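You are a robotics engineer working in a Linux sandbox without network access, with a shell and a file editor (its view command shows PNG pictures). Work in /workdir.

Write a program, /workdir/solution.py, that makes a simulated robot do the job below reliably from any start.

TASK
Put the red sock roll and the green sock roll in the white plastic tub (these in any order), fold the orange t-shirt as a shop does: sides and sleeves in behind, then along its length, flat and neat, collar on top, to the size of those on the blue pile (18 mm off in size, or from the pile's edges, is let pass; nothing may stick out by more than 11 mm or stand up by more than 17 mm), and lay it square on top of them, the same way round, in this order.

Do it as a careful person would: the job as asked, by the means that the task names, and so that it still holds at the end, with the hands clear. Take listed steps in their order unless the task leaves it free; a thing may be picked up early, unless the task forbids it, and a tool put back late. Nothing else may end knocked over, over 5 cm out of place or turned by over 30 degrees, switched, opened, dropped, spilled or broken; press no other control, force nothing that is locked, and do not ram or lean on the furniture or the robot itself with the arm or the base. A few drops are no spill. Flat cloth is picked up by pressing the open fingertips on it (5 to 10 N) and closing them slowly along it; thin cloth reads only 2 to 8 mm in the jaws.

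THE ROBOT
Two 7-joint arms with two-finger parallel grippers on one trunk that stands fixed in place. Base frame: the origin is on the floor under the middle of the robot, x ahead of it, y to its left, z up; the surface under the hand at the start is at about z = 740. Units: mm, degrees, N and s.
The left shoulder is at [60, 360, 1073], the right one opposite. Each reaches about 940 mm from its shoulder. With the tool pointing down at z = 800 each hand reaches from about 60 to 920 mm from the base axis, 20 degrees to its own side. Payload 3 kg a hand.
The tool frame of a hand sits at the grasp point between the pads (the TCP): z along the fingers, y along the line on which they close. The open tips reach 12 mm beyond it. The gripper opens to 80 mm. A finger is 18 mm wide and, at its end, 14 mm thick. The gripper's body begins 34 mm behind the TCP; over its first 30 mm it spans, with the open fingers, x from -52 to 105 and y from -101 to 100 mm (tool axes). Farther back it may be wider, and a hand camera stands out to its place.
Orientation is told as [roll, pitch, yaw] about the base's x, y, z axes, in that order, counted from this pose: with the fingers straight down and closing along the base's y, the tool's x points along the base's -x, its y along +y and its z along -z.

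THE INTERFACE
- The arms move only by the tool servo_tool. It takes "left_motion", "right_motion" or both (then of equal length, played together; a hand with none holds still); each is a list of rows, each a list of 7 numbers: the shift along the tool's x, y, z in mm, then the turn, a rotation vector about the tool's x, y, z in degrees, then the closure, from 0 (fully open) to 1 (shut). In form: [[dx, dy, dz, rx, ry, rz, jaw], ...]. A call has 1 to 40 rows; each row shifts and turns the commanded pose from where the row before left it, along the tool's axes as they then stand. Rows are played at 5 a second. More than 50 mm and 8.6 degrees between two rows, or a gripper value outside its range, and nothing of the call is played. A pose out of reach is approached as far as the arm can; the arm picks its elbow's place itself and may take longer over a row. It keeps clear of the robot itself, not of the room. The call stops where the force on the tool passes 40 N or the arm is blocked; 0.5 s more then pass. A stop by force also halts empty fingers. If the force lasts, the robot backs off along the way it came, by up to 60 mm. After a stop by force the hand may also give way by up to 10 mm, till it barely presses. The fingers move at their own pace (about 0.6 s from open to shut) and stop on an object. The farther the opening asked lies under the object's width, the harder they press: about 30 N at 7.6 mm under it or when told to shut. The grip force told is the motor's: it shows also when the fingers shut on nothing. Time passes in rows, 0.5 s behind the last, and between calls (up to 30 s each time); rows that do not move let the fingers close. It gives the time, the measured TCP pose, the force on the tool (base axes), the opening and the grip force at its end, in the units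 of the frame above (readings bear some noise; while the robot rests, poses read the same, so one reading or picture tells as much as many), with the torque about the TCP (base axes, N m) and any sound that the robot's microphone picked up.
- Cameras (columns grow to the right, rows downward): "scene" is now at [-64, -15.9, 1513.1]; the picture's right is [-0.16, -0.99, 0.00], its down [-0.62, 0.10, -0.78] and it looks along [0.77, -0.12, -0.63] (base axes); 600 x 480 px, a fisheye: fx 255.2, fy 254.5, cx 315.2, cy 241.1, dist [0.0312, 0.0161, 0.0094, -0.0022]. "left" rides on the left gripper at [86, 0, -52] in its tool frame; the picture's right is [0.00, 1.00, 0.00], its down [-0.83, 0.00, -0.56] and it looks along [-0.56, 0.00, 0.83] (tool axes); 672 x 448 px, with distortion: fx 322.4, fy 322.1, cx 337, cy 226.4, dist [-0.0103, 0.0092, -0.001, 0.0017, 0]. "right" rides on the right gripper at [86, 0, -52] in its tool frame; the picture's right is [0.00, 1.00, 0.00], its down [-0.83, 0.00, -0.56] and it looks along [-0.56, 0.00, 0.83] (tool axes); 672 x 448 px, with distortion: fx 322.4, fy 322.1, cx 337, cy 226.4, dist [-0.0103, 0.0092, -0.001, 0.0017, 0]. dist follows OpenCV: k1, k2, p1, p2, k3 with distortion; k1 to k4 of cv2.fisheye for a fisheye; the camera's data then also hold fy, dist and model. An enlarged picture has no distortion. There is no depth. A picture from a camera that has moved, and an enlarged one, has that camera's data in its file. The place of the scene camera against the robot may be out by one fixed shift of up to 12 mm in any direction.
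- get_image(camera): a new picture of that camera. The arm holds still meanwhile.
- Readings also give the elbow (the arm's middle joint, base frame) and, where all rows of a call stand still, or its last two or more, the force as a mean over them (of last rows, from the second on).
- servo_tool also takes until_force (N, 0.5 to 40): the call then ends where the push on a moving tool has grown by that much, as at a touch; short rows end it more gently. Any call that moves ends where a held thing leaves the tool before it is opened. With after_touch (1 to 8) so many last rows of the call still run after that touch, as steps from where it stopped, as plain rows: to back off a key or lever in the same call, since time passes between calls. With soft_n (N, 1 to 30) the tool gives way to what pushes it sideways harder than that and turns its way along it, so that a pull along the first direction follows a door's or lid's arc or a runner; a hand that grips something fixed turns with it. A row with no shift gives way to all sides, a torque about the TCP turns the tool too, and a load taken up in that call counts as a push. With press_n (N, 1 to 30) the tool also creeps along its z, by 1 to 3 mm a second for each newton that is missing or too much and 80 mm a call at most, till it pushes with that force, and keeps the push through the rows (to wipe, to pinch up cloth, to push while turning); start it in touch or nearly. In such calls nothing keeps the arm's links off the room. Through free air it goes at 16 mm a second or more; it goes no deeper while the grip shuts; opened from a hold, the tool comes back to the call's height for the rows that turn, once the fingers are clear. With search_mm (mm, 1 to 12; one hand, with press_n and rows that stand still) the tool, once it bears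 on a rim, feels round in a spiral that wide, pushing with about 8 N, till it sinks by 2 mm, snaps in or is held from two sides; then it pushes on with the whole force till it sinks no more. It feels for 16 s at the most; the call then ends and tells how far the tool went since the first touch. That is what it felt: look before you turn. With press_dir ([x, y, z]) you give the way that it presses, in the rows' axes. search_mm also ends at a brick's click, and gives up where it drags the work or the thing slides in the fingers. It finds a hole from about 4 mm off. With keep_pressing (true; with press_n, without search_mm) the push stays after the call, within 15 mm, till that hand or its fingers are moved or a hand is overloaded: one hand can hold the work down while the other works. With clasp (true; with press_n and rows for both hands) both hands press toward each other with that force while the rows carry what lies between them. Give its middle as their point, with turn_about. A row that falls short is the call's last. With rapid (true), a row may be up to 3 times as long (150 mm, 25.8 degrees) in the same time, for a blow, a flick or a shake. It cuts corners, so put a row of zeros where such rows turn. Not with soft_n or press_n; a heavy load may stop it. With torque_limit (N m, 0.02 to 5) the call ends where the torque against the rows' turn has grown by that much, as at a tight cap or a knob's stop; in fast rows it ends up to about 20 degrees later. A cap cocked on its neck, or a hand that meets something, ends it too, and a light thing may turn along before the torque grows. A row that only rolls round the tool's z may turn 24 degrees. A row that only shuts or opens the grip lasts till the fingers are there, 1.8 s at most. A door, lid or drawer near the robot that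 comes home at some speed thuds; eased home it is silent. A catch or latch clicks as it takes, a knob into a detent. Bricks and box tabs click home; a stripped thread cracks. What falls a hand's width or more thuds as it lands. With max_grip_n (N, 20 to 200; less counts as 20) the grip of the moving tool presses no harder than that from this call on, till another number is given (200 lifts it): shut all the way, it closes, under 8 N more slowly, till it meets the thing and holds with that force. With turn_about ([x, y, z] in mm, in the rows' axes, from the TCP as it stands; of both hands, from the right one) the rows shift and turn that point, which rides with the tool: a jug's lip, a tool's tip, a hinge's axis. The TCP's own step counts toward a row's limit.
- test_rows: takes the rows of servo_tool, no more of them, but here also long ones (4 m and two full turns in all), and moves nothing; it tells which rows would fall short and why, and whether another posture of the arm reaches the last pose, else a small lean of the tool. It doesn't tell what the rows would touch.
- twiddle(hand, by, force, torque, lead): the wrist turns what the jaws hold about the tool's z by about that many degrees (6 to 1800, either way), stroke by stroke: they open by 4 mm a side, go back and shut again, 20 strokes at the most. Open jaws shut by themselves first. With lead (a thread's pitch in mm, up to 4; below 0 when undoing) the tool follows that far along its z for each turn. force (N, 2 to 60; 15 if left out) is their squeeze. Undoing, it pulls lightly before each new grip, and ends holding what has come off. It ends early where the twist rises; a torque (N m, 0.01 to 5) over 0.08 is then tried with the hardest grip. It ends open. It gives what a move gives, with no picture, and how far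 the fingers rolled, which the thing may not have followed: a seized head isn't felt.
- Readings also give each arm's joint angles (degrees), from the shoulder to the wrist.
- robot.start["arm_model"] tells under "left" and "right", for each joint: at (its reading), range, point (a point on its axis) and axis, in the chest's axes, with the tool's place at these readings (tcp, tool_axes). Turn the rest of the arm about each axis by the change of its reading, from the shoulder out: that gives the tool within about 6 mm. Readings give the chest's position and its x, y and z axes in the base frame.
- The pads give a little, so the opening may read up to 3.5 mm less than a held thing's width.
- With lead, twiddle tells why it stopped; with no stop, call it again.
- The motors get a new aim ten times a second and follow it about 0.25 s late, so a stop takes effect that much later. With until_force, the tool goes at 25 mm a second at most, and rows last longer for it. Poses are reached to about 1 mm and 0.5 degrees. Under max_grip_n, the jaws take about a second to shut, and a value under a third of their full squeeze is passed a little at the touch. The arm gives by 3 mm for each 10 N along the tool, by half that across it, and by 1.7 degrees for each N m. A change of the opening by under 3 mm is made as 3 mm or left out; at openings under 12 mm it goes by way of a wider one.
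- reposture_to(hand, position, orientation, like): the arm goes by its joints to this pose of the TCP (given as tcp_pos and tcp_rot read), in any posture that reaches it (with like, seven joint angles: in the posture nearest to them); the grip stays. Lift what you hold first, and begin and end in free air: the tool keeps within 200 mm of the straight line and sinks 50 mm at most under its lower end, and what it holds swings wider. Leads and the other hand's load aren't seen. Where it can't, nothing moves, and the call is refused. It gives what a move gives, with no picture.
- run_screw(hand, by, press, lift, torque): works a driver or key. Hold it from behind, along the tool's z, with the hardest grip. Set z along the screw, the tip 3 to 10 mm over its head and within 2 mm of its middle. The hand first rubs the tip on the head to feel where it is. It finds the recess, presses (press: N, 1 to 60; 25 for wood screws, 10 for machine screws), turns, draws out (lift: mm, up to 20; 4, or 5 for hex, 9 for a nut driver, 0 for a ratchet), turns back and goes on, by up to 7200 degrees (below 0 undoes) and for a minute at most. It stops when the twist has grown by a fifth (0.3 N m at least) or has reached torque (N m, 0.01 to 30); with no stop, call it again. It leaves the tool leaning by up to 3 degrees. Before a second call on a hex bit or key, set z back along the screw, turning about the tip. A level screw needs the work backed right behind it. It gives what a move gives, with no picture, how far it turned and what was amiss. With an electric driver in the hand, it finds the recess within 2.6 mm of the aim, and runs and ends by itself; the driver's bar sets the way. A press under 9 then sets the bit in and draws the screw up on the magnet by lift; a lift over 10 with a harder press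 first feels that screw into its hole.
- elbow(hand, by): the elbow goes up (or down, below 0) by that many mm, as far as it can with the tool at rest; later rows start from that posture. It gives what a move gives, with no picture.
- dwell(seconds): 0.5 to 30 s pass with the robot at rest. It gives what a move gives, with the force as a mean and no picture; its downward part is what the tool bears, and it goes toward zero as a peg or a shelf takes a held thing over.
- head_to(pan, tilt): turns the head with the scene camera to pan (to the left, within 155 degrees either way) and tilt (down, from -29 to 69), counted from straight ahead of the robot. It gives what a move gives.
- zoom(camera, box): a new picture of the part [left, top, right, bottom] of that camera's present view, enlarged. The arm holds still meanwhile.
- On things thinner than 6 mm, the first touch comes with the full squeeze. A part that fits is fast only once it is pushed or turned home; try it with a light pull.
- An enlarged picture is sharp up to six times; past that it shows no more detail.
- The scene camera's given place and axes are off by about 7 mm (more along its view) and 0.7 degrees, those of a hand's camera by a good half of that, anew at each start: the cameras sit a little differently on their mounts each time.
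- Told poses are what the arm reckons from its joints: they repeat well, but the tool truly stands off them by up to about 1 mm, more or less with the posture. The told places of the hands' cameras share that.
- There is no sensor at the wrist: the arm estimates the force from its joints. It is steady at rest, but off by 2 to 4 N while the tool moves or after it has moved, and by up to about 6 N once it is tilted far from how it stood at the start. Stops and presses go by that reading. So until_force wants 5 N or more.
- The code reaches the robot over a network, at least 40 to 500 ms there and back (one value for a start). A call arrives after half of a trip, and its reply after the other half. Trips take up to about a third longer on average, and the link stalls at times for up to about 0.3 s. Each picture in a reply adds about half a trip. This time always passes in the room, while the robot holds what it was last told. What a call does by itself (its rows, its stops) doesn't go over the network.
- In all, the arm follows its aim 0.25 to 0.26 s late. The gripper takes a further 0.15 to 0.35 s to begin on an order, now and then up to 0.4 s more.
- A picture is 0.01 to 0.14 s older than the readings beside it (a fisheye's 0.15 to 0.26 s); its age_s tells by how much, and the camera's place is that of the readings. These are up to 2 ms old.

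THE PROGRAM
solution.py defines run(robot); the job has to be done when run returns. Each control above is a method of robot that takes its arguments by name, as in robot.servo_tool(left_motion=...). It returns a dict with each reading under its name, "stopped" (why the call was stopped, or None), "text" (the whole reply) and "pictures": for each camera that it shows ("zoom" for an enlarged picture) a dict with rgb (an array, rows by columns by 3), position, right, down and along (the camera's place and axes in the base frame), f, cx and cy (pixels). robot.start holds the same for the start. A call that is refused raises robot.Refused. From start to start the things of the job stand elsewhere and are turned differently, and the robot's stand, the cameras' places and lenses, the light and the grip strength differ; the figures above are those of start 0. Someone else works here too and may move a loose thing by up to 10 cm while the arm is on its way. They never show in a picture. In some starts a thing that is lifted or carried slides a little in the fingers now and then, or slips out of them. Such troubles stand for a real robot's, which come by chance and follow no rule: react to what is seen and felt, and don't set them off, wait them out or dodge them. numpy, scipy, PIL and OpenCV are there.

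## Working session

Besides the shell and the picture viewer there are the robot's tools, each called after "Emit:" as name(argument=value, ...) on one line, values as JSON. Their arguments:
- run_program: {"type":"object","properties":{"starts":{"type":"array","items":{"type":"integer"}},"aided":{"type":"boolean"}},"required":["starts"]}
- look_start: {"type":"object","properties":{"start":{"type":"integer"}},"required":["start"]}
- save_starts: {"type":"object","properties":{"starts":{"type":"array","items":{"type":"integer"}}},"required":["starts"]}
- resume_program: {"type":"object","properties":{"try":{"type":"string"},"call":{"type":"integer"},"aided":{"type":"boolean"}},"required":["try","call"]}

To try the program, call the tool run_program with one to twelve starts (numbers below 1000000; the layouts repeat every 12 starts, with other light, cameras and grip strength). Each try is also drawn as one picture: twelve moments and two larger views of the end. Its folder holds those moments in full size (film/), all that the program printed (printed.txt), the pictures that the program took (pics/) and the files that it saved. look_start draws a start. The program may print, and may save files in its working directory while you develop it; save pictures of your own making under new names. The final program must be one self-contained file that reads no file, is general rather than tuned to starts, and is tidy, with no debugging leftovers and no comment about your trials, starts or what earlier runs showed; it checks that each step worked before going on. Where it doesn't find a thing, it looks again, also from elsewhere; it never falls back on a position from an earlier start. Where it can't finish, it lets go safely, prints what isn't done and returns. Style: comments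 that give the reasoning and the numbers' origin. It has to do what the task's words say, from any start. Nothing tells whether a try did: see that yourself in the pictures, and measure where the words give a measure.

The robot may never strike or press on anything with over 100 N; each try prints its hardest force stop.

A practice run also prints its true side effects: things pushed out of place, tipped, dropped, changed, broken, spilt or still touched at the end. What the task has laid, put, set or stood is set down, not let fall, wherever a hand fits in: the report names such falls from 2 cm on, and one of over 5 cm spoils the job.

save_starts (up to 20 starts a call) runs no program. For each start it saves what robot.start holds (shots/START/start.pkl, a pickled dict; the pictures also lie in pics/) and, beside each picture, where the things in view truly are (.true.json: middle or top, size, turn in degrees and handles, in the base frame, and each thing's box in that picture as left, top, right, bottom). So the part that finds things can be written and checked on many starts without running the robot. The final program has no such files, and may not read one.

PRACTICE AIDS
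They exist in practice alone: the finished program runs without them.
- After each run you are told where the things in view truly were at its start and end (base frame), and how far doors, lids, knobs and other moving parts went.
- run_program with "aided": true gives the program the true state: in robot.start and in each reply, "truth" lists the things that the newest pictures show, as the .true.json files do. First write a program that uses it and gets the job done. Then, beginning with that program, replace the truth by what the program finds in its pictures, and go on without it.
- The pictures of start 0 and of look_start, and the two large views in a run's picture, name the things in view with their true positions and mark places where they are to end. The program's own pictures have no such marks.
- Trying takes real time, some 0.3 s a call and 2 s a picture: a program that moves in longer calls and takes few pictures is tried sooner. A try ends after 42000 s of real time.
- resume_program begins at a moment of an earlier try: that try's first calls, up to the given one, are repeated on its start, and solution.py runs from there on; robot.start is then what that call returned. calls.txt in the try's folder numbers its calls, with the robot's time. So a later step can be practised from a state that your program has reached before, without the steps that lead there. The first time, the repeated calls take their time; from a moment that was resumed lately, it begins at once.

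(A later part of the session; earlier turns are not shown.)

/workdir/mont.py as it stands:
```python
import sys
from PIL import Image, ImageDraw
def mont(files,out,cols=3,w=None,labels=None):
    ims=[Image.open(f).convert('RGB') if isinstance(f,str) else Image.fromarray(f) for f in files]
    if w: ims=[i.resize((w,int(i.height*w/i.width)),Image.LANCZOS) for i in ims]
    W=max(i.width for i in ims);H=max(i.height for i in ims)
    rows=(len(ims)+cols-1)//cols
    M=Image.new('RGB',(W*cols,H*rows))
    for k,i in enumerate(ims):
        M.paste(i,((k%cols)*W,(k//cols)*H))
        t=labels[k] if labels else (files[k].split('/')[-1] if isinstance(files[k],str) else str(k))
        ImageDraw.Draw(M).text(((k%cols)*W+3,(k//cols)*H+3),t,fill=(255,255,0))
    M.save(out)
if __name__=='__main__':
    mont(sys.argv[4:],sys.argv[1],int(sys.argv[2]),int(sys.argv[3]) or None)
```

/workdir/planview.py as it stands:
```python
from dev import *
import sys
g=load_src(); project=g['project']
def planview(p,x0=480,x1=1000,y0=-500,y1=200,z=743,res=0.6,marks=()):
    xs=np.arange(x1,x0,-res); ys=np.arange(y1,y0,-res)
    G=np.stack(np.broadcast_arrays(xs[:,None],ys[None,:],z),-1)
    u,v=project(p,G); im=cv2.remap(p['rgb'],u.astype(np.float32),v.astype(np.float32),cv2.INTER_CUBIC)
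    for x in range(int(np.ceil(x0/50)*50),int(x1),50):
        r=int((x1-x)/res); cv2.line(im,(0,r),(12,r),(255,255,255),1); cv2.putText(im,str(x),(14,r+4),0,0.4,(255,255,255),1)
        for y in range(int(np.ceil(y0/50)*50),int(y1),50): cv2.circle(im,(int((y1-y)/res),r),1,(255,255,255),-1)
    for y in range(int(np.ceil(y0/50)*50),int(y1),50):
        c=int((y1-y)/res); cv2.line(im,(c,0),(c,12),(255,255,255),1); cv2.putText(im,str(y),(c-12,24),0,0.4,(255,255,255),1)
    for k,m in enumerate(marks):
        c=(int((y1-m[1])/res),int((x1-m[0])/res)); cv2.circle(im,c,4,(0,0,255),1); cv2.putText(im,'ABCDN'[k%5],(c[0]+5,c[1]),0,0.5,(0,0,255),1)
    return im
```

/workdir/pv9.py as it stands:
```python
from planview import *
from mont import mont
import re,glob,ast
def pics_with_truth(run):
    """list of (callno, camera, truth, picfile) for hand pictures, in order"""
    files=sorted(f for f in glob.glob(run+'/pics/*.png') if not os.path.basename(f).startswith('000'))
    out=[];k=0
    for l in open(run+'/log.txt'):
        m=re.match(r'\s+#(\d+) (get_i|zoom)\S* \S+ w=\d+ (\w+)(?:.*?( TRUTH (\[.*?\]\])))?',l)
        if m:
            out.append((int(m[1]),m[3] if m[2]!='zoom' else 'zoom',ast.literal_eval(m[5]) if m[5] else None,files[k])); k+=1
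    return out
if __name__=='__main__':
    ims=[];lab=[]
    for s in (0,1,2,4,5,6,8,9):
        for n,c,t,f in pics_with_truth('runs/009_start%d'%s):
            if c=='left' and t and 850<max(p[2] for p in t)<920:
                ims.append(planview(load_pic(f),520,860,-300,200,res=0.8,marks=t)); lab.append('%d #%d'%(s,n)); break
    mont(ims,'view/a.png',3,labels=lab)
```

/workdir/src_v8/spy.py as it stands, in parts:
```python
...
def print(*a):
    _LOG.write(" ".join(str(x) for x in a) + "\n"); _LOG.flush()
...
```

```bash
cd /workdir && cat hm2.py stage.py ed.py; ls runs | tail -15; cat kin.py | head -60
```

```text
from packet import *
def relief(pics,x0,x1,y0,y1,zs,res=1.0,win=6):
    xs=np.arange(x1,x0,-res); ys=np.arange(y1,y0,-res); S=[]
    L=[np.log(p['rgb'].astype(np.float32).mean(2)+3) for p in pics]
    for z in zs:
        G=np.stack(np.broadcast_arrays(xs[:,None],ys[None,:],z),-1); W=[]
        for p,l in zip(pics,L):
            u,v=project(p,G); im=cv2.remap(l,u.astype(np.float32),v.astype(np.float32),cv2.INTER_CUBIC)
            im=cv2.GaussianBlur(im,(0,0),1.0/res)-cv2.GaussianBlur(im,(0,0),3.5/res)
            W.append(im/np.sqrt(cv2.GaussianBlur(im*im,(0,0),4/res)+1e-6))
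        S.append(np.mean([cv2.GaussianBlur(W[a]*W[b],(0,0),win/res) for a in range(len(W)) for b in range(a)],0))
    S=np.array(S); return np.array(zs)[S.argmax(0)],S.max(0)
def colour(H,level): return cv2.applyColorMap(((H-level).clip(0,50)*5.1).astype(np.uint8),cv2.COLORMAP_JET)[...,::-1].copy()
if __name__=='__main__':
    ims=[];lab=[]
    for s in sys.argv[2:]:
        run='runs/%s_start%s'%(sys.argv[1],s); P=pics_with_truth(run); b=before(run,'strip')[0]; k=P.index(b)
        pics=[fixed(run,f,n) for n,c,t,f in P[k-1:k+1]]
        H,Q=relief(pics,520,800,-60,400,np.arange(734,790,1.0))
        ims.append(planview(pics[1],520,800,-60,400,z=748,res=1.0)); lab.append('s'+s+re.search(r' top \d+',line(run,b[0]))[0])
        ims.append(colour(H,740)); lab.append('Q %.2f'%np.median(Q[45:-45,50:-50]))
    mont(ims,'view/a.png',4,labels=lab)
"""python3 stage.py RUN key starts... : plan views of the picture logged just before the note line `key`"""
from pv9 import *
import sys
def before(run,key):
    pics=pics_with_truth(run); last=None; out=[]; k=0
    for l in open(run+'/log.txt'):
        m=re.match(r'\s+#(\d+) (get_i|zoom)',l)
        if m:
            if m[2]=='get_i': last=pics[k]
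            k+=1
        elif l.startswith(key): out.append(last)
    return out
if __name__=='__main__':
    ims=[];lab=[]
    for s in sys.argv[3:]:
        for n,c,t,f in before('runs/%s_start%s'%(sys.argv[1],s),sys.argv[2]):
            ims.append(planview(load_pic(f),480,980,-200,440,res=1.0,marks=t or ())); lab.append('s%s #%d'%(s,n))
    mont(ims,'view/a.png',3,labels=lab)
def sub(p,a,b):
    s=open(p).read(); assert s.count(a)==1,(p,a,s.count(a)); open(p,'w').write(s.replace(a,b))
019_start7
019_start8
019_start9
020_start0
020_start1
020_start10
020_start11
020_start2
020_start3
020_start4
020_start5
020_start6
020_start7
020_start8
020_start9
"""offline arm model for choosing poses"""
import pickle, numpy as np
from scipy.spatial.transform import Rotation as Rot
M = pickle.load(open('/workdir/shots/0/start.pkl','rb'))['arm_model']
DOWN = np.diag([-1.0, 1.0, -1.0])
def att(r=0,p=0,y=0): return Rot.from_euler('xyz',[r,p,y],degrees=True).as_matrix()@DOWN
def rod(a,t):
    K=np.array([[0,-a[2],a[1]],[a[2],0,-a[0]],[-a[1],a[0],0]]);return np.eye(3)+np.sin(t)*K+(1-np.cos(t))*K@K
def fk(h,q):
    m=M[h];R=np.eye(3);t=np.array([0,0,1073.]);P=[];A=[]
    for i in range(7):
        a=np.array(m['axis'][i]);a/=np.linalg.norm(a);p=np.array(m['point'][i])
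        P.append(R@p+t);A.append(R@a)
        S=rod(a,np.radians(q[i]-m['at'][i]));t=t+R@(p-S@p);R=R@S
    return R@np.array(m['tcp'])+t,R@np.array(m['tool_axes']).T,np.array(P),np.array(A)
def ik(h,p,R,q=None,it=60):
    m=M[h];q=np.array(m['at'] if q is None else q,float);lo,hi=np.array(m['range']).T
    home=np.array([0,10,0,115,0,65,q[6]])
    for k in range(it):
        x,S,P,A=fk(h,q);e=np.r_[(p-x)/300,Rot.from_matrix(R@S.T).as_rotvec()]
        J=np.vstack([np.cross(A,x-P).T/300,A.T]);Ji=J.T@np.linalg.inv(J@J.T+1e-3*np.eye(6))
        n=np.linalg.norm(e);e=e*min(1,0.4/(n+1e-9))
        d=np.degrees(Ji@e)
        if k<it-15: d+=(np.eye(7)-Ji@J)@(0.1*(home-q)*np.array([.2,0,1,0,.3,0,0])+np.maximum(0,lo+20-q)*.5-np.maximum(0,q-hi+20)*.5)
        q=np.clip(q+d,lo,hi)
    x,S,P,A=fk(h,q)
    return q,np.linalg.norm(p-x),np.degrees(np.linalg.norm(Rot.from_matrix(R@S.T).as_rotvec())),P
def show(h,p,rpy,q=None):
    R=att(*rpy) if len(np.shape(rpy))==1 else rpy
    q,e,a,P=ik(h,np.array(p,float),R,q)
    print(h,p,rpy if len(np.shape(rpy))==1 else '','q',np.round(q).astype(int),'err %.0f %.0f'%(e,a),'elbow',np.round(P[3]),'wrist',np.round(P[4]),'d %.0f'%np.linalg.norm(P[4]-P[0]))
    return q
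```

```bash
cd /workdir && cat pk.py packet.py pv9.py | head -90; grep -hE "^(variant|strip|shoulders|packet|pile|stacked|back|TROUBLE|far fold|room)" runs/020_start{0,2,3,4}/log.txt | cut -c1-260
```

```text
"""python3 pk.py RUN key index x0 x1 y0 y1 res z starts... : close plans of the picture before a note"""
from stage import *
from packet import fixed, line
run0,key,idx=sys.argv[1],sys.argv[2],int(sys.argv[3]); x0,x1,y0,y1,res,z=map(float,sys.argv[4:10])
ims=[];lab=[]
for s in sys.argv[10:]:
    run='runs/%s_start%s'%(run0,s); b=before(run,key)
    if len(b)>idx and b:
        n,c,t,f=b[idx]; tz=re.search(r'top (\d+)',line(run,n))
        ims.append(planview(fixed(run,f,n),x0,x1,y0,y1,z=z,res=res,marks=t or ())); lab.append('s%s #%d top %s'%(s,n,tz[1] if tz else ''))
mont(ims,'view/a.png',4 if len(ims)>6 else 3,labels=lab)
"""python3 packet.py RUN starts... : plan of the packet on the pile"""
from stage import *
import json
def fixed(run,f,n):
    p=load_pic(f); st=[json.loads(l) for l in open(run+'/state.jsonl')][-1]; hand=re.search('left|right',os.path.basename(f))[0]
    R=np.stack([p['right'],p['down'],p['along']],1)@np.linalg.inv(np.array([[0,1,0],[-.829,0,-.559],[-.559,0,.829]]).T)
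    return g['remounted'](dict(p,tool=R),np.array(st['errors'][hand]))
def line(run,n): return [l for l in open(run+'/log.txt') if l.startswith('  #%d '%n)][0]
if __name__=='__main__':
    ims=[];lab=[]
    for s in sys.argv[2:]:
        run='runs/%s_start%s'%(sys.argv[1],s)
        for n,c,t,f in before(run,'packet'):
            l=line(run,n); m=re.search(r'BLUE (\[.*?\]) (\S+)',l); c0=ast.literal_eval(m[1]) if m else [668,-250]
            im=planview(fixed(run,f,n),c0[0]-150,c0[0]+170,c0[1]-160,c0[1]+160,z=792,res=0.7,marks=t or ())
            if m:
                b=g['Box'](c0,float(m[2]),215,244,0).corners(); cv2.polylines(im,[np.c_[(c0[1]+160-b[:,1])/0.7,(c0[0]+170-b[:,0])/0.7].astype(np.int32)],True,(255,0,0),1)
            tz=re.search(r'top (\d+)',l); ims.append(im); lab.append('s%s top %s'%(s,tz[1] if tz else ''))
    mont(ims,'view/a.png',4,labels=lab)
from planview import *
from mont import mont
import re,glob,ast
def pics_with_truth(run):
    """list of (callno, camera, truth, picfile) for hand pictures, in order"""
    files=sorted(f for f in glob.glob(run+'/pics/*.png') if not os.path.basename(f).startswith('000'))
    out=[];k=0
    for l in open(run+'/log.txt'):
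        m=re.match(r'\s+#(\d+) (get_i|zoom)\S* \S+ w=\d+ (\w+)(?:.*?( TRUTH (\[.*?\]\])))?',l)
        if m:
            out.append((int(m[1]),m[3] if m[2]!='zoom' else 'zoom',ast.literal_eval(m[5]) if m[5] else None,files[k])); k+=1
    return out
if __name__=='__main__':
    ims=[];lab=[]
    for s in (0,1,2,4,5,6,8,9):
        for n,c,t,f in pics_with_truth('runs/009_start%d'%s):
            if c=='left' and t and 850<max(p[2] for p in t)<920:
                ims.append(planview(load_pic(f),520,860,-300,200,res=0.8,marks=t)); lab.append('%d #%d'%(s,n)); break
    mont(ims,'view/a.png',3,labels=lab)
variant 0 side 12.0 30.0 20.0 g 20.0 180.0 nose 26.0 80.0 0.0 ('left', 'right')
room [[1060.8  354. ] 0.0 318x235] [[ 694.8 -419.2] 19.2 232x207] 126.5
far fold [99.0, 60.0] [100.0, 464.0] [[919.5 -64.9] 96.6 m0.0] 133.775 45.182 [557.0, -40.0]
strip [[659.5 132.8] 90.0 489x214] [-103.0, -106.0] [105.0, 98.0] [208.0, 204.0] 484.5 [0.0, 0.0, 0.0, 0.0, 0.0, 0.0, -2.0, -2.0, 2.0]
shoulders [[94.0, 20.0], [-96.0, 26.0]]
TROUBLE a move was cut short: stopped in row 1 (left hand): the arm was blocked (arm near the other arm); the commanded pose is now the measured one
variant 2 side 12.0 30.0 0.0 g 0.0 180.0 nose 26.0 120.0 0.0 ('left', 'right')
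room [[1060.8  219. ] 0.0 318x236] [[ 680.7 -527.5] -6.3 231x206] 117.0
far fold [91.0, 60.0] [100.0, 469.0] [[918.9 -73.5] 96.9 m0.0] 126.745 45.317 [564.0, -55.0]
strip [[657.5 123.5] 92.2 491x228] [-112.0, -100.0] [107.0, 111.0] [219.0, 211.0] 483.062 [3.0, 2.0, 0.0, 1.0, 0.0, -1.0, -2.0, -1.0, -1.0]
shoulders [[96.0, 16.0], [-105.0, 32.0]]
packet [[659.9 234.6] 91.6 240x230] [-115.0, -99.0] [114.0, 107.0] [229.0, 207.0] [[-116.0, 110.0], [-117.0, 119.0], [-120.0, 110.0], [-116.0, 120.0], [-115.0, 106.0]]
pile [[649.  -73.5] 95.8 231x208] [[657.  -72.8] 91.6 231x210]
packet [[660.4 235.1] 90.8 241x228] [-115.0, -101.0] [114.0, 105.0] [229.0, 206.0] [[-116.0, 109.0], [-117.0, 119.0], [-119.0, 109.0], [-115.0, 120.0], [-114.0, 108.0]]
TROUBLE a move was cut short: out of reach
variant 3 side 8.0 24.0 20.0 g 0.0 180.0 nose 38.0 120.0 0.0 ('left', 'right')
room [[1057.8  293.2] 0.0 315x237] [[ 690.2 -426.4] 1.2 229x207] 126.5
far fold [98.0, 60.0] [102.0, 466.0] [[914.3 -67.3] 96.0 m0.0] 140.211 53.507 [549.0, -39.0]
strip [[654.8 132.5] 91.6 492x226] [-111.0, -105.0] [107.0, 112.0] [218.0, 217.0] 482.734 [4.0, 2.0, 0.0, 1.0, -1.0, 0.0, -2.0, -1.0, -2.0]
shoulders [[96.0, 17.0], [-104.0, 30.0]]
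packet [[657.2 244.5] 90.0 238x228] [-111.0, -111.0] [114.0, 107.0] [225.0, 218.0] [[-115.0, 112.0], [-116.0, 117.0], [-118.0, 112.0], [-113.0, 119.0], [-110.0, 110.0]]
pile [[646.8 -60. ] 90.0 232x201] [[655.5 -62.2] 90.0 231x208]
packet [[657.2 244.5] 90.0 238x228] [-111.0, -110.0] [114.0, 107.0] [225.0, 217.0] [[-115.0, 111.0], [-116.0, 118.0], [-118.0, 112.0], [-113.0, 119.0], [-110.0, 110.0]]
TROUBLE a move was cut short: out of reach
variant 4 side 12.0 30.0 40.0 g 40.0 205.0 nose 38.0 80.0 0.0 ('left', 'right')
room [[1057.   257.2] 0.0 314x234] [[ 675.1 -484.7] -4.2 232x207] 126.5
far fold [97.0, 60.0] [100.0, 465.0] [[913.8 -63.3] 96.6 m0.0] 132.785 44.667 [553.0, -43.0]
strip [[653.5 135.3] 91.1 492x213] [-103.0, -101.0] [103.0, 104.0] [206.0, 205.0] 484.215 [-1.0, 2.0, 0.0, 1.0, -1.0, -1.0, 0.0, -0.0, 0.0]
shoulders [[92.0, 20.0], [-96.0, 25.0]]
packet [[653.7 257.2] 85.5 230x228] [-116.0, -97.0] [112.0, 90.0] [229.0, 187.0] [[-112.0, 113.0], [-111.0, 114.0], [-114.0, 111.0], [-113.0, 112.0], [-108.0, 115.0]]
pile [[626.5 -46.5] 90.0 232x206] [[629.9 -44.6] 85.5 231x209]
packet [[653.5 257.3] 86.1 231x226] [-117.0, -95.0] [111.0, 91.0] [228.0, 186.0] [[-111.0, 115.0], [-111.0, 114.0], [-114.0, 110.0], [-114.0, 108.0], [-109.0, 114.0]]
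TROUBLE a move was cut short: out of reach
```

```bash
cd /workdir && python3 pk.py 020 packet 0 510 810 90 400 0.8 754 1 2 3 4 5 7 9 11; grep -hE "^(variant|stacked|back|TROUBLE)" runs/020_start{1,5,6,7,8,9,10,11}/log.txt | cut -c1-220
```

```text
variant 1 side 8.0 24.0 40.0 g 20.0 180.0 nose 26.0 80.0 0.0 ('right',)
stacked [[657.2 -29.2] 90.0 234x213] [[647.5 -48. ] 90.0 232x200]
back [[744.1 325.3] -4.3 309x233] [[647.5 -48. ] 90.0 232x200] [[ 915.2 -276. ] -90.0 182x126] [[ 666.5 -172.6] -74.4 67x39] [[ 763.8 -189. ] 82.9 71x39] [[ 687.5 -383. ] 2.1 263x234] [[738.9 325.2] -4.4 308x233] [[ 682.
stacked [[ 691.9 -390.7] 3.8 236x218] [[ 687.5 -383. ] 2.1 263x234]
variant 5 side 8.0 24.0 0.0 g 40.0 205.0 nose 38.0 80.0 0.0 ('left', 'right')
TROUBLE a move was cut short: out of reach
variant 6 side 12.0 30.0 20.0 g 20.0 205.0 nose 26.0 120.0 20.0 ('right',)
TROUBLE the shirt does not lie open
variant 7 side 8.0 24.0 40.0 g 20.0 205.0 nose 26.0 120.0 20.0 ('left', 'right')
TROUBLE a move was cut short: stopped in row 1 (left hand): the arm was blocked (arm near the other arm); the commanded pose is now the measured one
variant 8 side 12.0 30.0 0.0 g 0.0 160.0 nose 26.0 80.0 20.0 ('right',)
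TROUBLE the shirt does not lie open
variant 9 side 8.0 24.0 20.0 g 0.0 160.0 nose 38.0 80.0 20.0 ('left', 'right')
TROUBLE a move was cut short: out of reach
variant 10 side 12.0 30.0 40.0 g 40.0 160.0 nose 38.0 120.0 20.0 ('left', 'right')
TROUBLE a move was cut short: out of reach
variant 11 side 8.0 24.0 0.0 g 40.0 160.0 nose 38.0 120.0 20.0 ('left', 'right')
TROUBLE a move was cut short: out of reach
```

View /workdir/view/a.png

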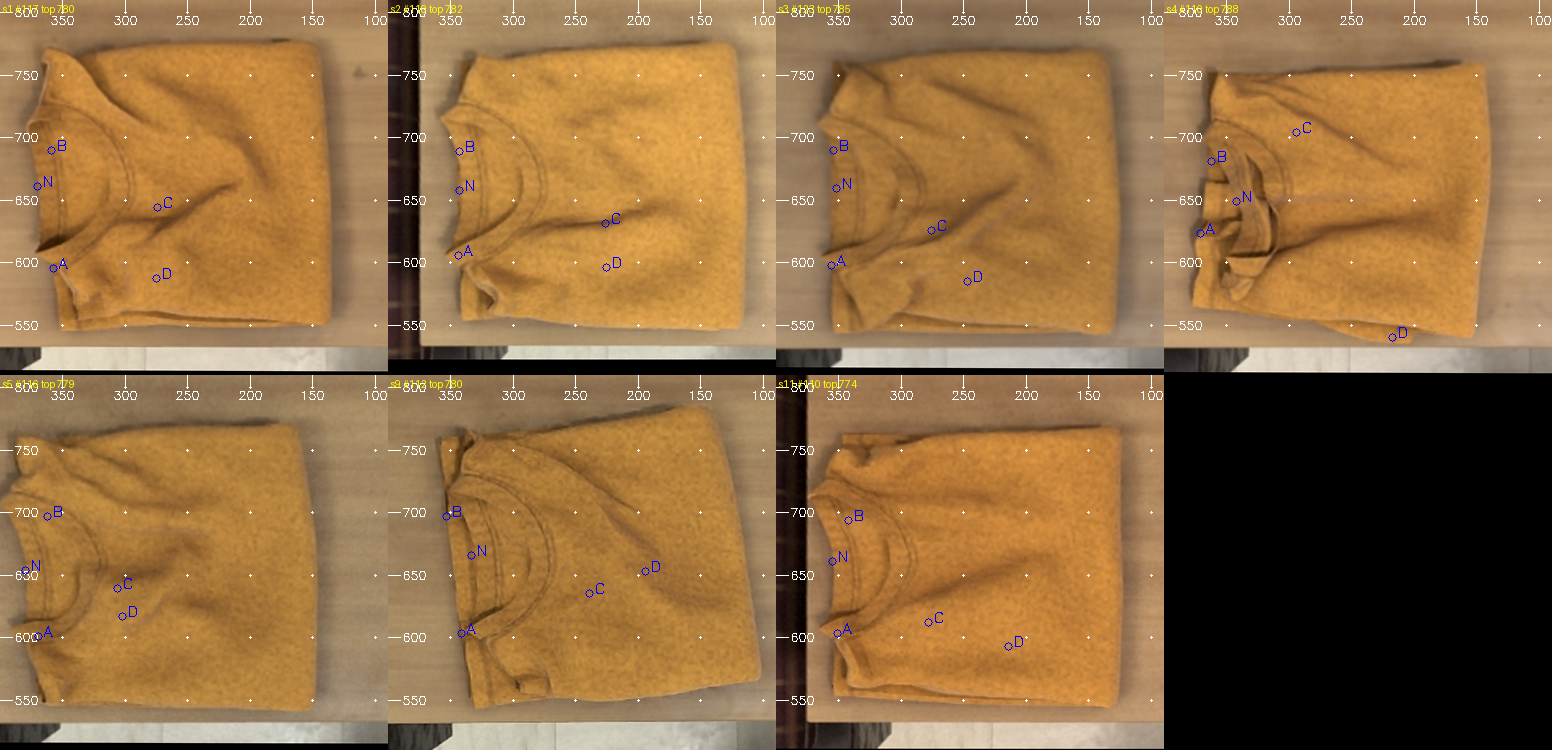

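```bash
cd /workdir && for s in 0 7; do echo == $s; grep -A14 "^shoulders" runs/020_start$s/log.txt | cut -c1-420; done; echo; echo == 3; grep -A16 "^pile" runs/020_start3/log.txt | cut -c1-420
```

```text
== 0
shoulders [[94.0, 20.0], [-96.0, 26.0]]
  #117 servo t=298.4(+6.9) w=6033 25r  L[756  40 926][ -3  17 160] w29.4 F[ 0  0 -2] e[ 350  350 1223] R[ 566 -212  927][  4 -29   7] w30.0 F[-1 -1  0] e[ 176 -342 1378] 
  #118 repos t=299.5(+1.1) w=6038 right [ 566 -212  926][  3 -29   7] e[ 176 -338 1378] q[ 13   6  -3 147 -35  -4  38] 
  #119 elbow t=301.1(+1.6) w=6045 left [756  40 926][ -3  17 160] e[ 321  290 1257] q[   9   42   20   86  -27   40 -159] left hand out of reach, approached as far as the arm can: row 1
  #120 elbow t=302.0(+0.9) w=6049 right [ 566 -213  926][  3 -29   7] e[ 175 -337 1378] q[ 14   6  -4 147 -36  -4  39] right hand out of reach, approached as far as the arm can: row 1
  #121 servo t=304.4(+2.4) w=6093 8r  L[755 -89 764][ -3  17 160] w29.4 F[-1  0 -2] e[ 345  201 1088] q[  25   73   16   52  -31   42 -152] R[562 -82 763][  4 -29   7] w30.0 F[-2 -1  2] e[ 238 -154 1253] q[ 59  44 -36 130 -38 -21  69] 
  #122 servo t=308.1(+3.7) w=6353 8r press_n L[761 -90 757][ -3  17 160] w2.1 F[1 0 8] e[ 344  198 1072] q[  26   76   16   48  -31   43 -152] R[567 -81 756][  4 -29   7] w0.0 F[-2 -2  8] e[ 244 -152 1246] q[ 58  46 -35 128 -38 -21  69] 
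  #123 servo t=308.8(+0.7) w=6377 2r  R[566 -81 757][  4 -29   7] w0.0 F[-2 -2  1] e[ 243 -153 1246] q[ 58  46 -35 129 -38 -21  69] stopped in row 1 (left hand): the arm was blocked (arm near the other arm); the commanded pose is now the measured one
TROUBLE a move was cut short: stopped in row 1 (left hand): the arm was blocked (arm near the other arm); the commanded pose is now the measured one
  #124 zoom t=308.8(+0.0) w=6384 scene TRUTH [[606, 366, 754], [695, 358, 747], [604, -23, 748], [688, -6, 766], [670, -101, 743]] top 767 open 0.53 CORNERS [[754, 367, 744], [552, 365, 745], [563, -77, 740], [769, -92, 740]] BLUE [697.0, -417.0] -71.0
== 7
shoulders [[94.0, 19.0], [-99.0, 29.0]]
  #109 servo t=269.5(+7.4) w=5936 25r  L[754  31 927][ -3  18 159] w28.9 F[-1  1  1] e[ 353  353 1218] R[ 558 -219  924][  3 -29   7] w30.0 F[-2  1  0] e[ 173 -345 1379] 
  #110 repos t=270.6(+1.1) w=5940 right [ 559 -217  926][  3 -29   7] e[ 171 -341 1380] q[ 11   6  -1 149 -35  -4  37] 
  #111 elbow t=272.4(+1.8) w=5945 left [754  31 927][ -3  18 160] e[ 311  268 1261] q[  17   40   11   87  -20   37 -162] left hand out of reach, approached as far as the arm can: row 1
  #112 elbow t=273.3(+0.9) w=5948 right [ 559 -217  926][  3 -29   7] e[ 171 -341 1380] q[ 11   6  -1 149 -35  -4  37] right hand out of reach, approached as far as the arm can: row 1
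  #113 servo t=276.1(+2.8) w=5969 8r  L[751 -98 764][ -3  18 160] w28.9 F[0 0 1] e[ 340  193 1090] q[  28   73   12   53  -27   40 -152] R[555 -87 763][  4 -29   7] w30.0 F[-3  0 -2] e[ 236 -155 1257] q[ 59  43 -35 132 -34 -21  65] 
  #114 servo t=278.7(+2.6) w=6101 8r press_n L[756 -98 757][ -3  18 160] w2.3 F[-1  2  8] e[ 340  191 1074] q[  28   76   12   49  -27   42 -152] R[560 -86 756][  4 -29   7] w0.0 F[-3  0  6] e[ 240 -151 1248] q[ 59  45 -34 131 -33 -22  65] 
  #115 servo t=279.4(+0.7) w=6153 2r  R[560 -86 757][  3 -29   8] w0.0 F[-2  0  0] e[ 240 -152 1249] q[ 59  45 -34 131 -34 -22  65] stopped in row 1 (left hand): the arm was blocked (arm near the other arm); the commanded pose is now the measured one
TROUBLE a move was cut short: stopped in row 1 (left hand): the arm was blocked (arm near the other arm); the commanded pose is now the measured one
  #116 zoom t=279.4(+0.0) w=6165 scene TRUTH [[592, 365, 753], [693, 350, 747], [603, -31, 749], [691, -5, 757], [662, -112, 742]] top 773 open 0.56 CORNERS [[760, 356, 748], [546, 361, 742], [556, -85, 740], [767, -101, 747]] BLUE [695.0, -418.0] -80.0

== 3
pile [[646.8 -60. ] 90.0 232x201] [[655.5 -62.2] 90.0 231x208]
  #155 servo t=366.2(+3.8) w=6264 11r  L[ 672  255 1115][ 0 10  0] w79.8 F[ 0 -3 -1] e[ 231  221 1314] R[ 502 -539 1042][0 0 0] w80.1 F[0 1 0] e[  56 -449 1387] 
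  #156 get_i t=366.2(+0.0) w=6265 left TRUTH [[598, 356, 751], [690, 354, 747], [626, 276, 746], [585, 247, 749], [659, 352, 747]] top 785 open 0.29 CORNERS [[765, 357, 748], [544, 355, 750], [546, 134, 762], [769, 137, 747]]
packet [[657.2 244.5] 90.0 238x228] [-111.0, -110.0] [114.0, 107.0] [225.0, 217.0] [[-115.0, 111.0], [-116.0, 118.0], [-118.0, 112.0], [-113.0, 119.0], [-110.0, 110.0]]
  #157 servo t=372.9(+6.7) w=6293 25r  L[761 273 928][ -3   0 160] w39.8 F[ 0 -1  1] e[ 299  241 1261] R[557  15 924][  3 -29   7] w38.0 F[ 0 -1  0] e[ 167 -214 1344] 
  #158 repos t=375.2(+2.3) w=6301 right [556  16 925][  3 -29   7] e[ 196 -249 1349] q[ 43  18  -9 126 -43  11  68] 
  #159 elbow t=376.5(+1.3) w=6305 left [761 274 928][ -3   0 160] e[ 304  286 1277] q[-157  -37  161   88   10   56 -198] left hand out of reach, approached as far as the arm can: row 1
  #160 elbow t=377.4(+0.9) w=6308 right [556  16 925][  3 -29   7] e[ 196 -249 1349] q[ 43  18  -9 126 -42  11  68] right hand out of reach, approached as far as the arm can: row 1
  #161 servo t=379.8(+2.4) w=6332 9r  L[760 145 762][ -3   0 160] w39.8 F[ 0 -2  2] e[ 326  189 1154] q[-139  -63  148   76   33   50 -198] R[552 145 764][  3 -29   7] w38.0 F[ 0 -1  1] e[ 243 -132 1219] q[ 55  49 -12 100 -46  10  84] 
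  #162 servo t=386.8(+7.0) w=6610 8r press_n L[762 145 756][ -3   0 160] w8.1 F[-1 -1  8] e[ 328  189 1148] q[-140  -64  148   74   33   50 -198] R[558 147 757][  4 -29   7] w7.5 F[-1 -2  8] e[ 246 -129 1210] q[ 54  51 -12  98 -45   9  85] 
  #163 servo t=393.5(+6.7) w=6861 26r  L[ 748 -149  904][  6  19 161] w55.9 F[1 0 0] e[ 284  129 1131] q[-125  -68  141   50   43   52 -178] R[ 550 -154  906][ 14 -30   4] w56.2 F[-1 -1  0] e[ 207 -319 1362] q[ 22  13 -12 143 -61 -15  67] 
  #164 servo t=394.7(+1.2) w=6865 3r  L[747 -20 908][  6  20 161] w55.9 F[ 0 -2  0] e[ 259  147 1220] R[ 549 -284  905][ 14 -30   4] w56.2 F[0 1 0] e[ 216 -371 1360] 
  #165 servo t=400.4(+5.7) w=6883 25r  L[ 500  539 1045][0 0 0] w80.1 F[ 2 -1 -1] e[ 183  186 1320] 
  #166 servo t=401.8(+1.4) w=6889 7r  R[ 566 -252  934][ 13 -25   4] w63.2 F[-2 -2  1] e[ 225 -297 1348] right hand out of reach, approached as far as the arm can: row 2 (row 2: joint 6, 7 at its end (1 is at the shoulder); short by 49.0 mm and 7.0 degrees)
TROUBLE a move was cut short: out of reach
  #167 zoom t=401.8(+0.0) w=6892 scene TRUTH [[583, 51, 750], [677, 52, 747], [620, -15, 777], [572, -52, 790], [642, 37, 746]] top 820 open 0.29 CORNERS [[753, 59, 746], [531, 52, 750], [542, -169, 791], [759, -161, 789]] BLUE [639.0, -142.0] 1.0
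```

```bash
cd /workdir && cat src/x14.py; cat > t_clash.py <<'E'
import re,glob,numpy as np,kin
def pts(h,q):
    x,S,P,A=kin.fk(h,q)
    z=S[:,2]; 
    return dict(elb=P[3],wr=P[4],w7=P[6]+A[6]*((P[5]-P[6])@A[6]),fl=x-z*100,tcp=x,cam=x+S@[95,0,-60],b1=x+S@[0,90,-60],b2=x+S@[0,-90,-60],sh=P[0])
def seg(a,b,c,d):
    t=np.linspace(0,1,25)[:,None]; A=a+(b-a)*t; B=c+(d-c)*t
    return np.linalg.norm(A[:,None]-B[None],axis=2).min()
SEG=[('up','sh','elb'),('fore','elb','wr'),('wrist','wr','w7'),('neck','w7','fl'),('body','b1','b2'),('cam','fl','cam')]
def rep(ql,qr):
    L,R=pts('left',ql),pts('right',qr)
    o=sorted((seg(L[a],L[b],R[c],R[d]),n,m) for n,a,b in SEG for m,c,d in SEG)
    return ' '.join('%s-%s %.0f'%(n,m,d) for d,n,m in o[:5])
if __name__=='__main__':
  for f in sorted(glob.glob('runs/019_start*/log.txt')+glob.glob('runs/020_start*/log.txt')):
    ql=qr=None
    for l in open(f):
        a=re.search(r' L\[.*?q\[(.*?)\]',l); b=re.search(r' R\[.*?q\[(.*?)\]',l)
        if a: ql=np.array(a[1].split(),float)
        if b: qr=np.array(b[1].split(),float)
        if (a or b) and ql is not None and qr is not None and ('other arm' in l or ('press_n' in l and '020' in f)):
            print(f[5:16],l.split()[0],'BLOCK' if 'other arm' in l else '     ',rep(ql,qr))
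E
python3 t_clash.py
```

```text
import itertools
def which(robot):
    return min(STARTS, key=lambda n: np.linalg.norm(np.array(STARTS[n]) - np.r_[robot.start["left_tcp_pos"], robot.start["right_tcp_pos"]]))

def run(robot):
    cell = Cell(robot); arms = cell.arms; arms.front = 530
    n = which(robot)
    cases = [(-95, 748, fr, 3, nr, tilt, 3) for fr in (-10, -22, -30) for nr in (-12, 0, 12) for tilt in (22, 30)]
    cases += [(-145, 752, fr, fc, nr, 28, nc) for fr in (-15, -30) for fc, nc in ((0, 0), (-10, 0), (-10, 10)) for nr in (-12, 8)]
    cases += [(-145, 775, -30, fc, nr, 28, nc) for fc, nc in ((0, 0), (-10, 0), (-10, 10)) for nr in (-12, 8)]
    for y, x, fr, fc, nr, tilt, nc in cases[n::12]:
        f = pose((x, y), TABLE + 55, fr - 180, 30, fc * across(heading(fr)))
        while wrist_distance("left", f - (0, 0, 50 * (y > -100), 0, 0, 0, 0)) > WRIST_REACH: f[4:6] += heading(fr)
        def near(span): return pose((x - span, y), TABLE + 55, nr, 30, tilt * heading(nr) + nc * across(heading(nr)))
        try:
            cell.travel(left=changed(f, xy=(x, y + 130), z=CLEAR + 60), right=changed(near(200), xy=(x - 200, y - 130), z=CLEAR + 60))
            arms.reposture("right", changed(near(200), xy=(x - 200, y - 130), z=CLEAR + 60), [0, 10, 0, 145, -25, -5, 25])
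            arms.raise_elbows()
            arms.must({"left": changed(f, z=f[2] + 50), "right": changed(near(215), z=f[2] + 50)}, {"left": f, "right": near(215), "speed": 20})
            for span in range(205, 150, -6):
                ok = arms.go({"right": near(span)})
                if not ok or "leant" in arms.now["text"]: break
            print("P", y, x, "far", fr, fc, np.round(f[4:6]), "near", nr, tilt, nc, "touch at", span, ok, np.round(arms.now["left_joint angles"]), np.round(arms.now["right_joint angles"]))
            arms.go({"right": near(215)})
        except Trouble as t:
            print("P", y, x, "far", fr, fc, np.round(f[4:6]), "near", nr, tilt, nc, "TROUBLE", t)
        try: part_hands(cell)
        except Trouble as t: print("part", t)
019_start0/ #7 BLOCK fore-neck 157 fore-wrist 157 fore-body 157 wrist-body 164 wrist-neck 173
019_start0/ #16 BLOCK fore-body 160 fore-neck 160 fore-wrist 160 wrist-body 164 wrist-neck 174
019_start0/ #25 BLOCK fore-body 149 wrist-body 151 fore-neck 171 fore-wrist 173 wrist-neck 178
019_start1/ #11 BLOCK fore-neck 147 fore-wrist 147 fore-body 154 wrist-body 160 fore-cam 163
019_start1/ #26 BLOCK fore-body 145 wrist-body 147 fore-neck 150 fore-wrist 152 body-body 154
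019_start1/ #38 BLOCK body-body 146 fore-body 150 wrist-body 155 fore-cam 174 fore-neck 174
019_start10 #10 BLOCK body-body 157 fore-neck 169 fore-body 171 fore-wrist 174 wrist-neck 174
019_start10 #25 BLOCK fore-body 126 wrist-body 127 fore-neck 172 wrist-neck 172 wrist-cam 173
019_start10 #36 BLOCK fore-body 105 wrist-body 105 body-body 158 neck-body 168 fore-cam 174
019_start11 #14 BLOCK body-body 134 fore-neck 164 wrist-neck 167 fore-body 168 fore-cam 169
019_start11 #46 BLOCK fore-body 113 wrist-body 113 body-body 123 body-cam 148 body-neck 148
019_start2/ #8 BLOCK fore-body 165 fore-neck 169 fore-wrist 171 wrist-body 176 wrist-neck 179
019_start2/ #19 BLOCK body-body 166 fore-body 168 fore-neck 172 fore-wrist 174 wrist-body 176
019_start2/ #33 BLOCK fore-body 128 wrist-body 129 body-body 155 fore-neck 159 wrist-neck 161
019_start3/ #12 BLOCK fore-body 157 wrist-body 164 fore-neck 167 fore-cam 172 wrist-neck 172
019_start3/ #27 BLOCK body-body 135 fore-body 144 wrist-body 147 fore-neck 152 wrist-neck 154
019_start3/ #44 BLOCK body-body 128 fore-body 145 wrist-body 146 body-cam 158 body-neck 158
019_start4/ #9 BLOCK fore-neck 166 fore-body 166 wrist-neck 170 body-body 171 fore-cam 172
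019_start4/ #20 BLOCK body-body 126 fore-body 150 fore-neck 156 wrist-body 157 wrist-neck 158
019_start5/ #12 BLOCK body-body 160 fore-body 168 fore-neck 168 wrist-neck 170 fore-cam 171
019_start5/ #28 BLOCK body-body 132 body-cam 174 body-neck 174 fore-body 176 wrist-body 180
019_start6/ #7 BLOCK fore-neck 151 fore-wrist 151 fore-body 159 wrist-body 169 fore-cam 172
019_start6/ #15 BLOCK fore-body 141 wrist-body 147 fore-neck 164 fore-wrist 168 fore-cam 170
019_start6/ #22 BLOCK body-body 162 wrist-body 167 fore-body 167 neck-body 176 cam-body 181
019_start7/ #13 BLOCK fore-body 158 wrist-body 160 fore-neck 161 fore-wrist 161 wrist-neck 171
019_start7/ #22 BLOCK fore-body 154 wrist-body 163 fore-neck 171 fore-cam 172 wrist-neck 173
019_start7/ #32 BLOCK fore-body 138 wrist-body 144 body-body 146 fore-cam 169 fore-neck 169
019_start8/ #9 BLOCK fore-body 169 fore-neck 171 fore-wrist 172 wrist-body 178 wrist-neck 180
019_start8/ #21 BLOCK fore-body 139 wrist-body 140 fore-neck 165 fore-wrist 169 wrist-neck 169
019_start8/ #30 BLOCK fore-body 128 wrist-body 129 fore-neck 176 wrist-neck 177 body-body 177
019_start9/ #13 BLOCK body-body 158 fore-body 159 fore-neck 163 wrist-body 164 fore-wrist 167
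019_start9/ #27 BLOCK fore-body 146 wrist-body 147 body-body 156 fore-neck 175 wrist-neck 175
019_start9/ #39 BLOCK fore-body 136 wrist-body 138 body-body 150 fore-cam 172 fore-neck 172
020_start0/ #122       body-body 153 fore-body 159 fore-neck 165 wrist-body 165 wrist-neck 167
020_start0/ #123 BLOCK body-body 160 fore-body 166 wrist-body 172 fore-neck 173 wrist-neck 175
020_start1/ #113       fore-body 152 wrist-body 161 fore-neck 166 fore-cam 167 body-body 168
020_start10 #120       fore-body 158 fore-neck 164 wrist-body 167 fore-cam 167 body-body 167
020_start10 #122       fore-body 155 fore-neck 161 body-body 162 wrist-body 163 fore-cam 163
020_start10 #165       fore-neck 139 fore-wrist 139 fore-fore 182 fore-cam 189 body-body 196
020_start11 #106       fore-body 152 body-body 153 wrist-body 158 fore-neck 168 wrist-neck 168
020_start11 #155       fore-neck 128 fore-wrist 128 fore-fore 176 fore-cam 181 body-body 184
020_start2/ #106       fore-body 154 wrist-body 164 fore-neck 169 body-body 169 fore-cam 170
020_start2/ #155       fore-neck 135 fore-wrist 135 fore-fore 184 fore-cam 190 body-body 197
020_start3/ #119       fore-body 160 body-body 165 wrist-body 169 fore-neck 169 fore-cam 171
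020_start3/ #162       fore-neck 129 fore-wrist 129 fore-fore 181 fore-cam 181 body-body 191
020_start4/ #106       body-body 156 fore-body 157 wrist-body 164 fore-neck 165 fore-cam 167
020_start4/ #153       fore-neck 140 fore-wrist 140 fore-fore 174 fore-cam 193 body-body 195
020_start5/ #112       fore-body 147 wrist-body 156 body-body 160 fore-neck 164 fore-cam 164
020_start5/ #161       fore-neck 123 fore-wrist 123 fore-cam 174 fore-fore 174 body-body 190
020_start7/ #114       fore-body 155 wrist-body 163 body-body 163 fore-neck 165 fore-cam 167
020_start7/ #115 BLOCK fore-body 158 body-body 164 fore-neck 166 wrist-body 166 fore-cam 168
020_start9/ #108       fore-body 158 wrist-body 169 body-body 169 fore-neck 172 fore-cam 173
020_start9/ #145       fore-neck 128 fore-wrist 128 fore-cam 173 body-body 183 wrist-neck 192
```

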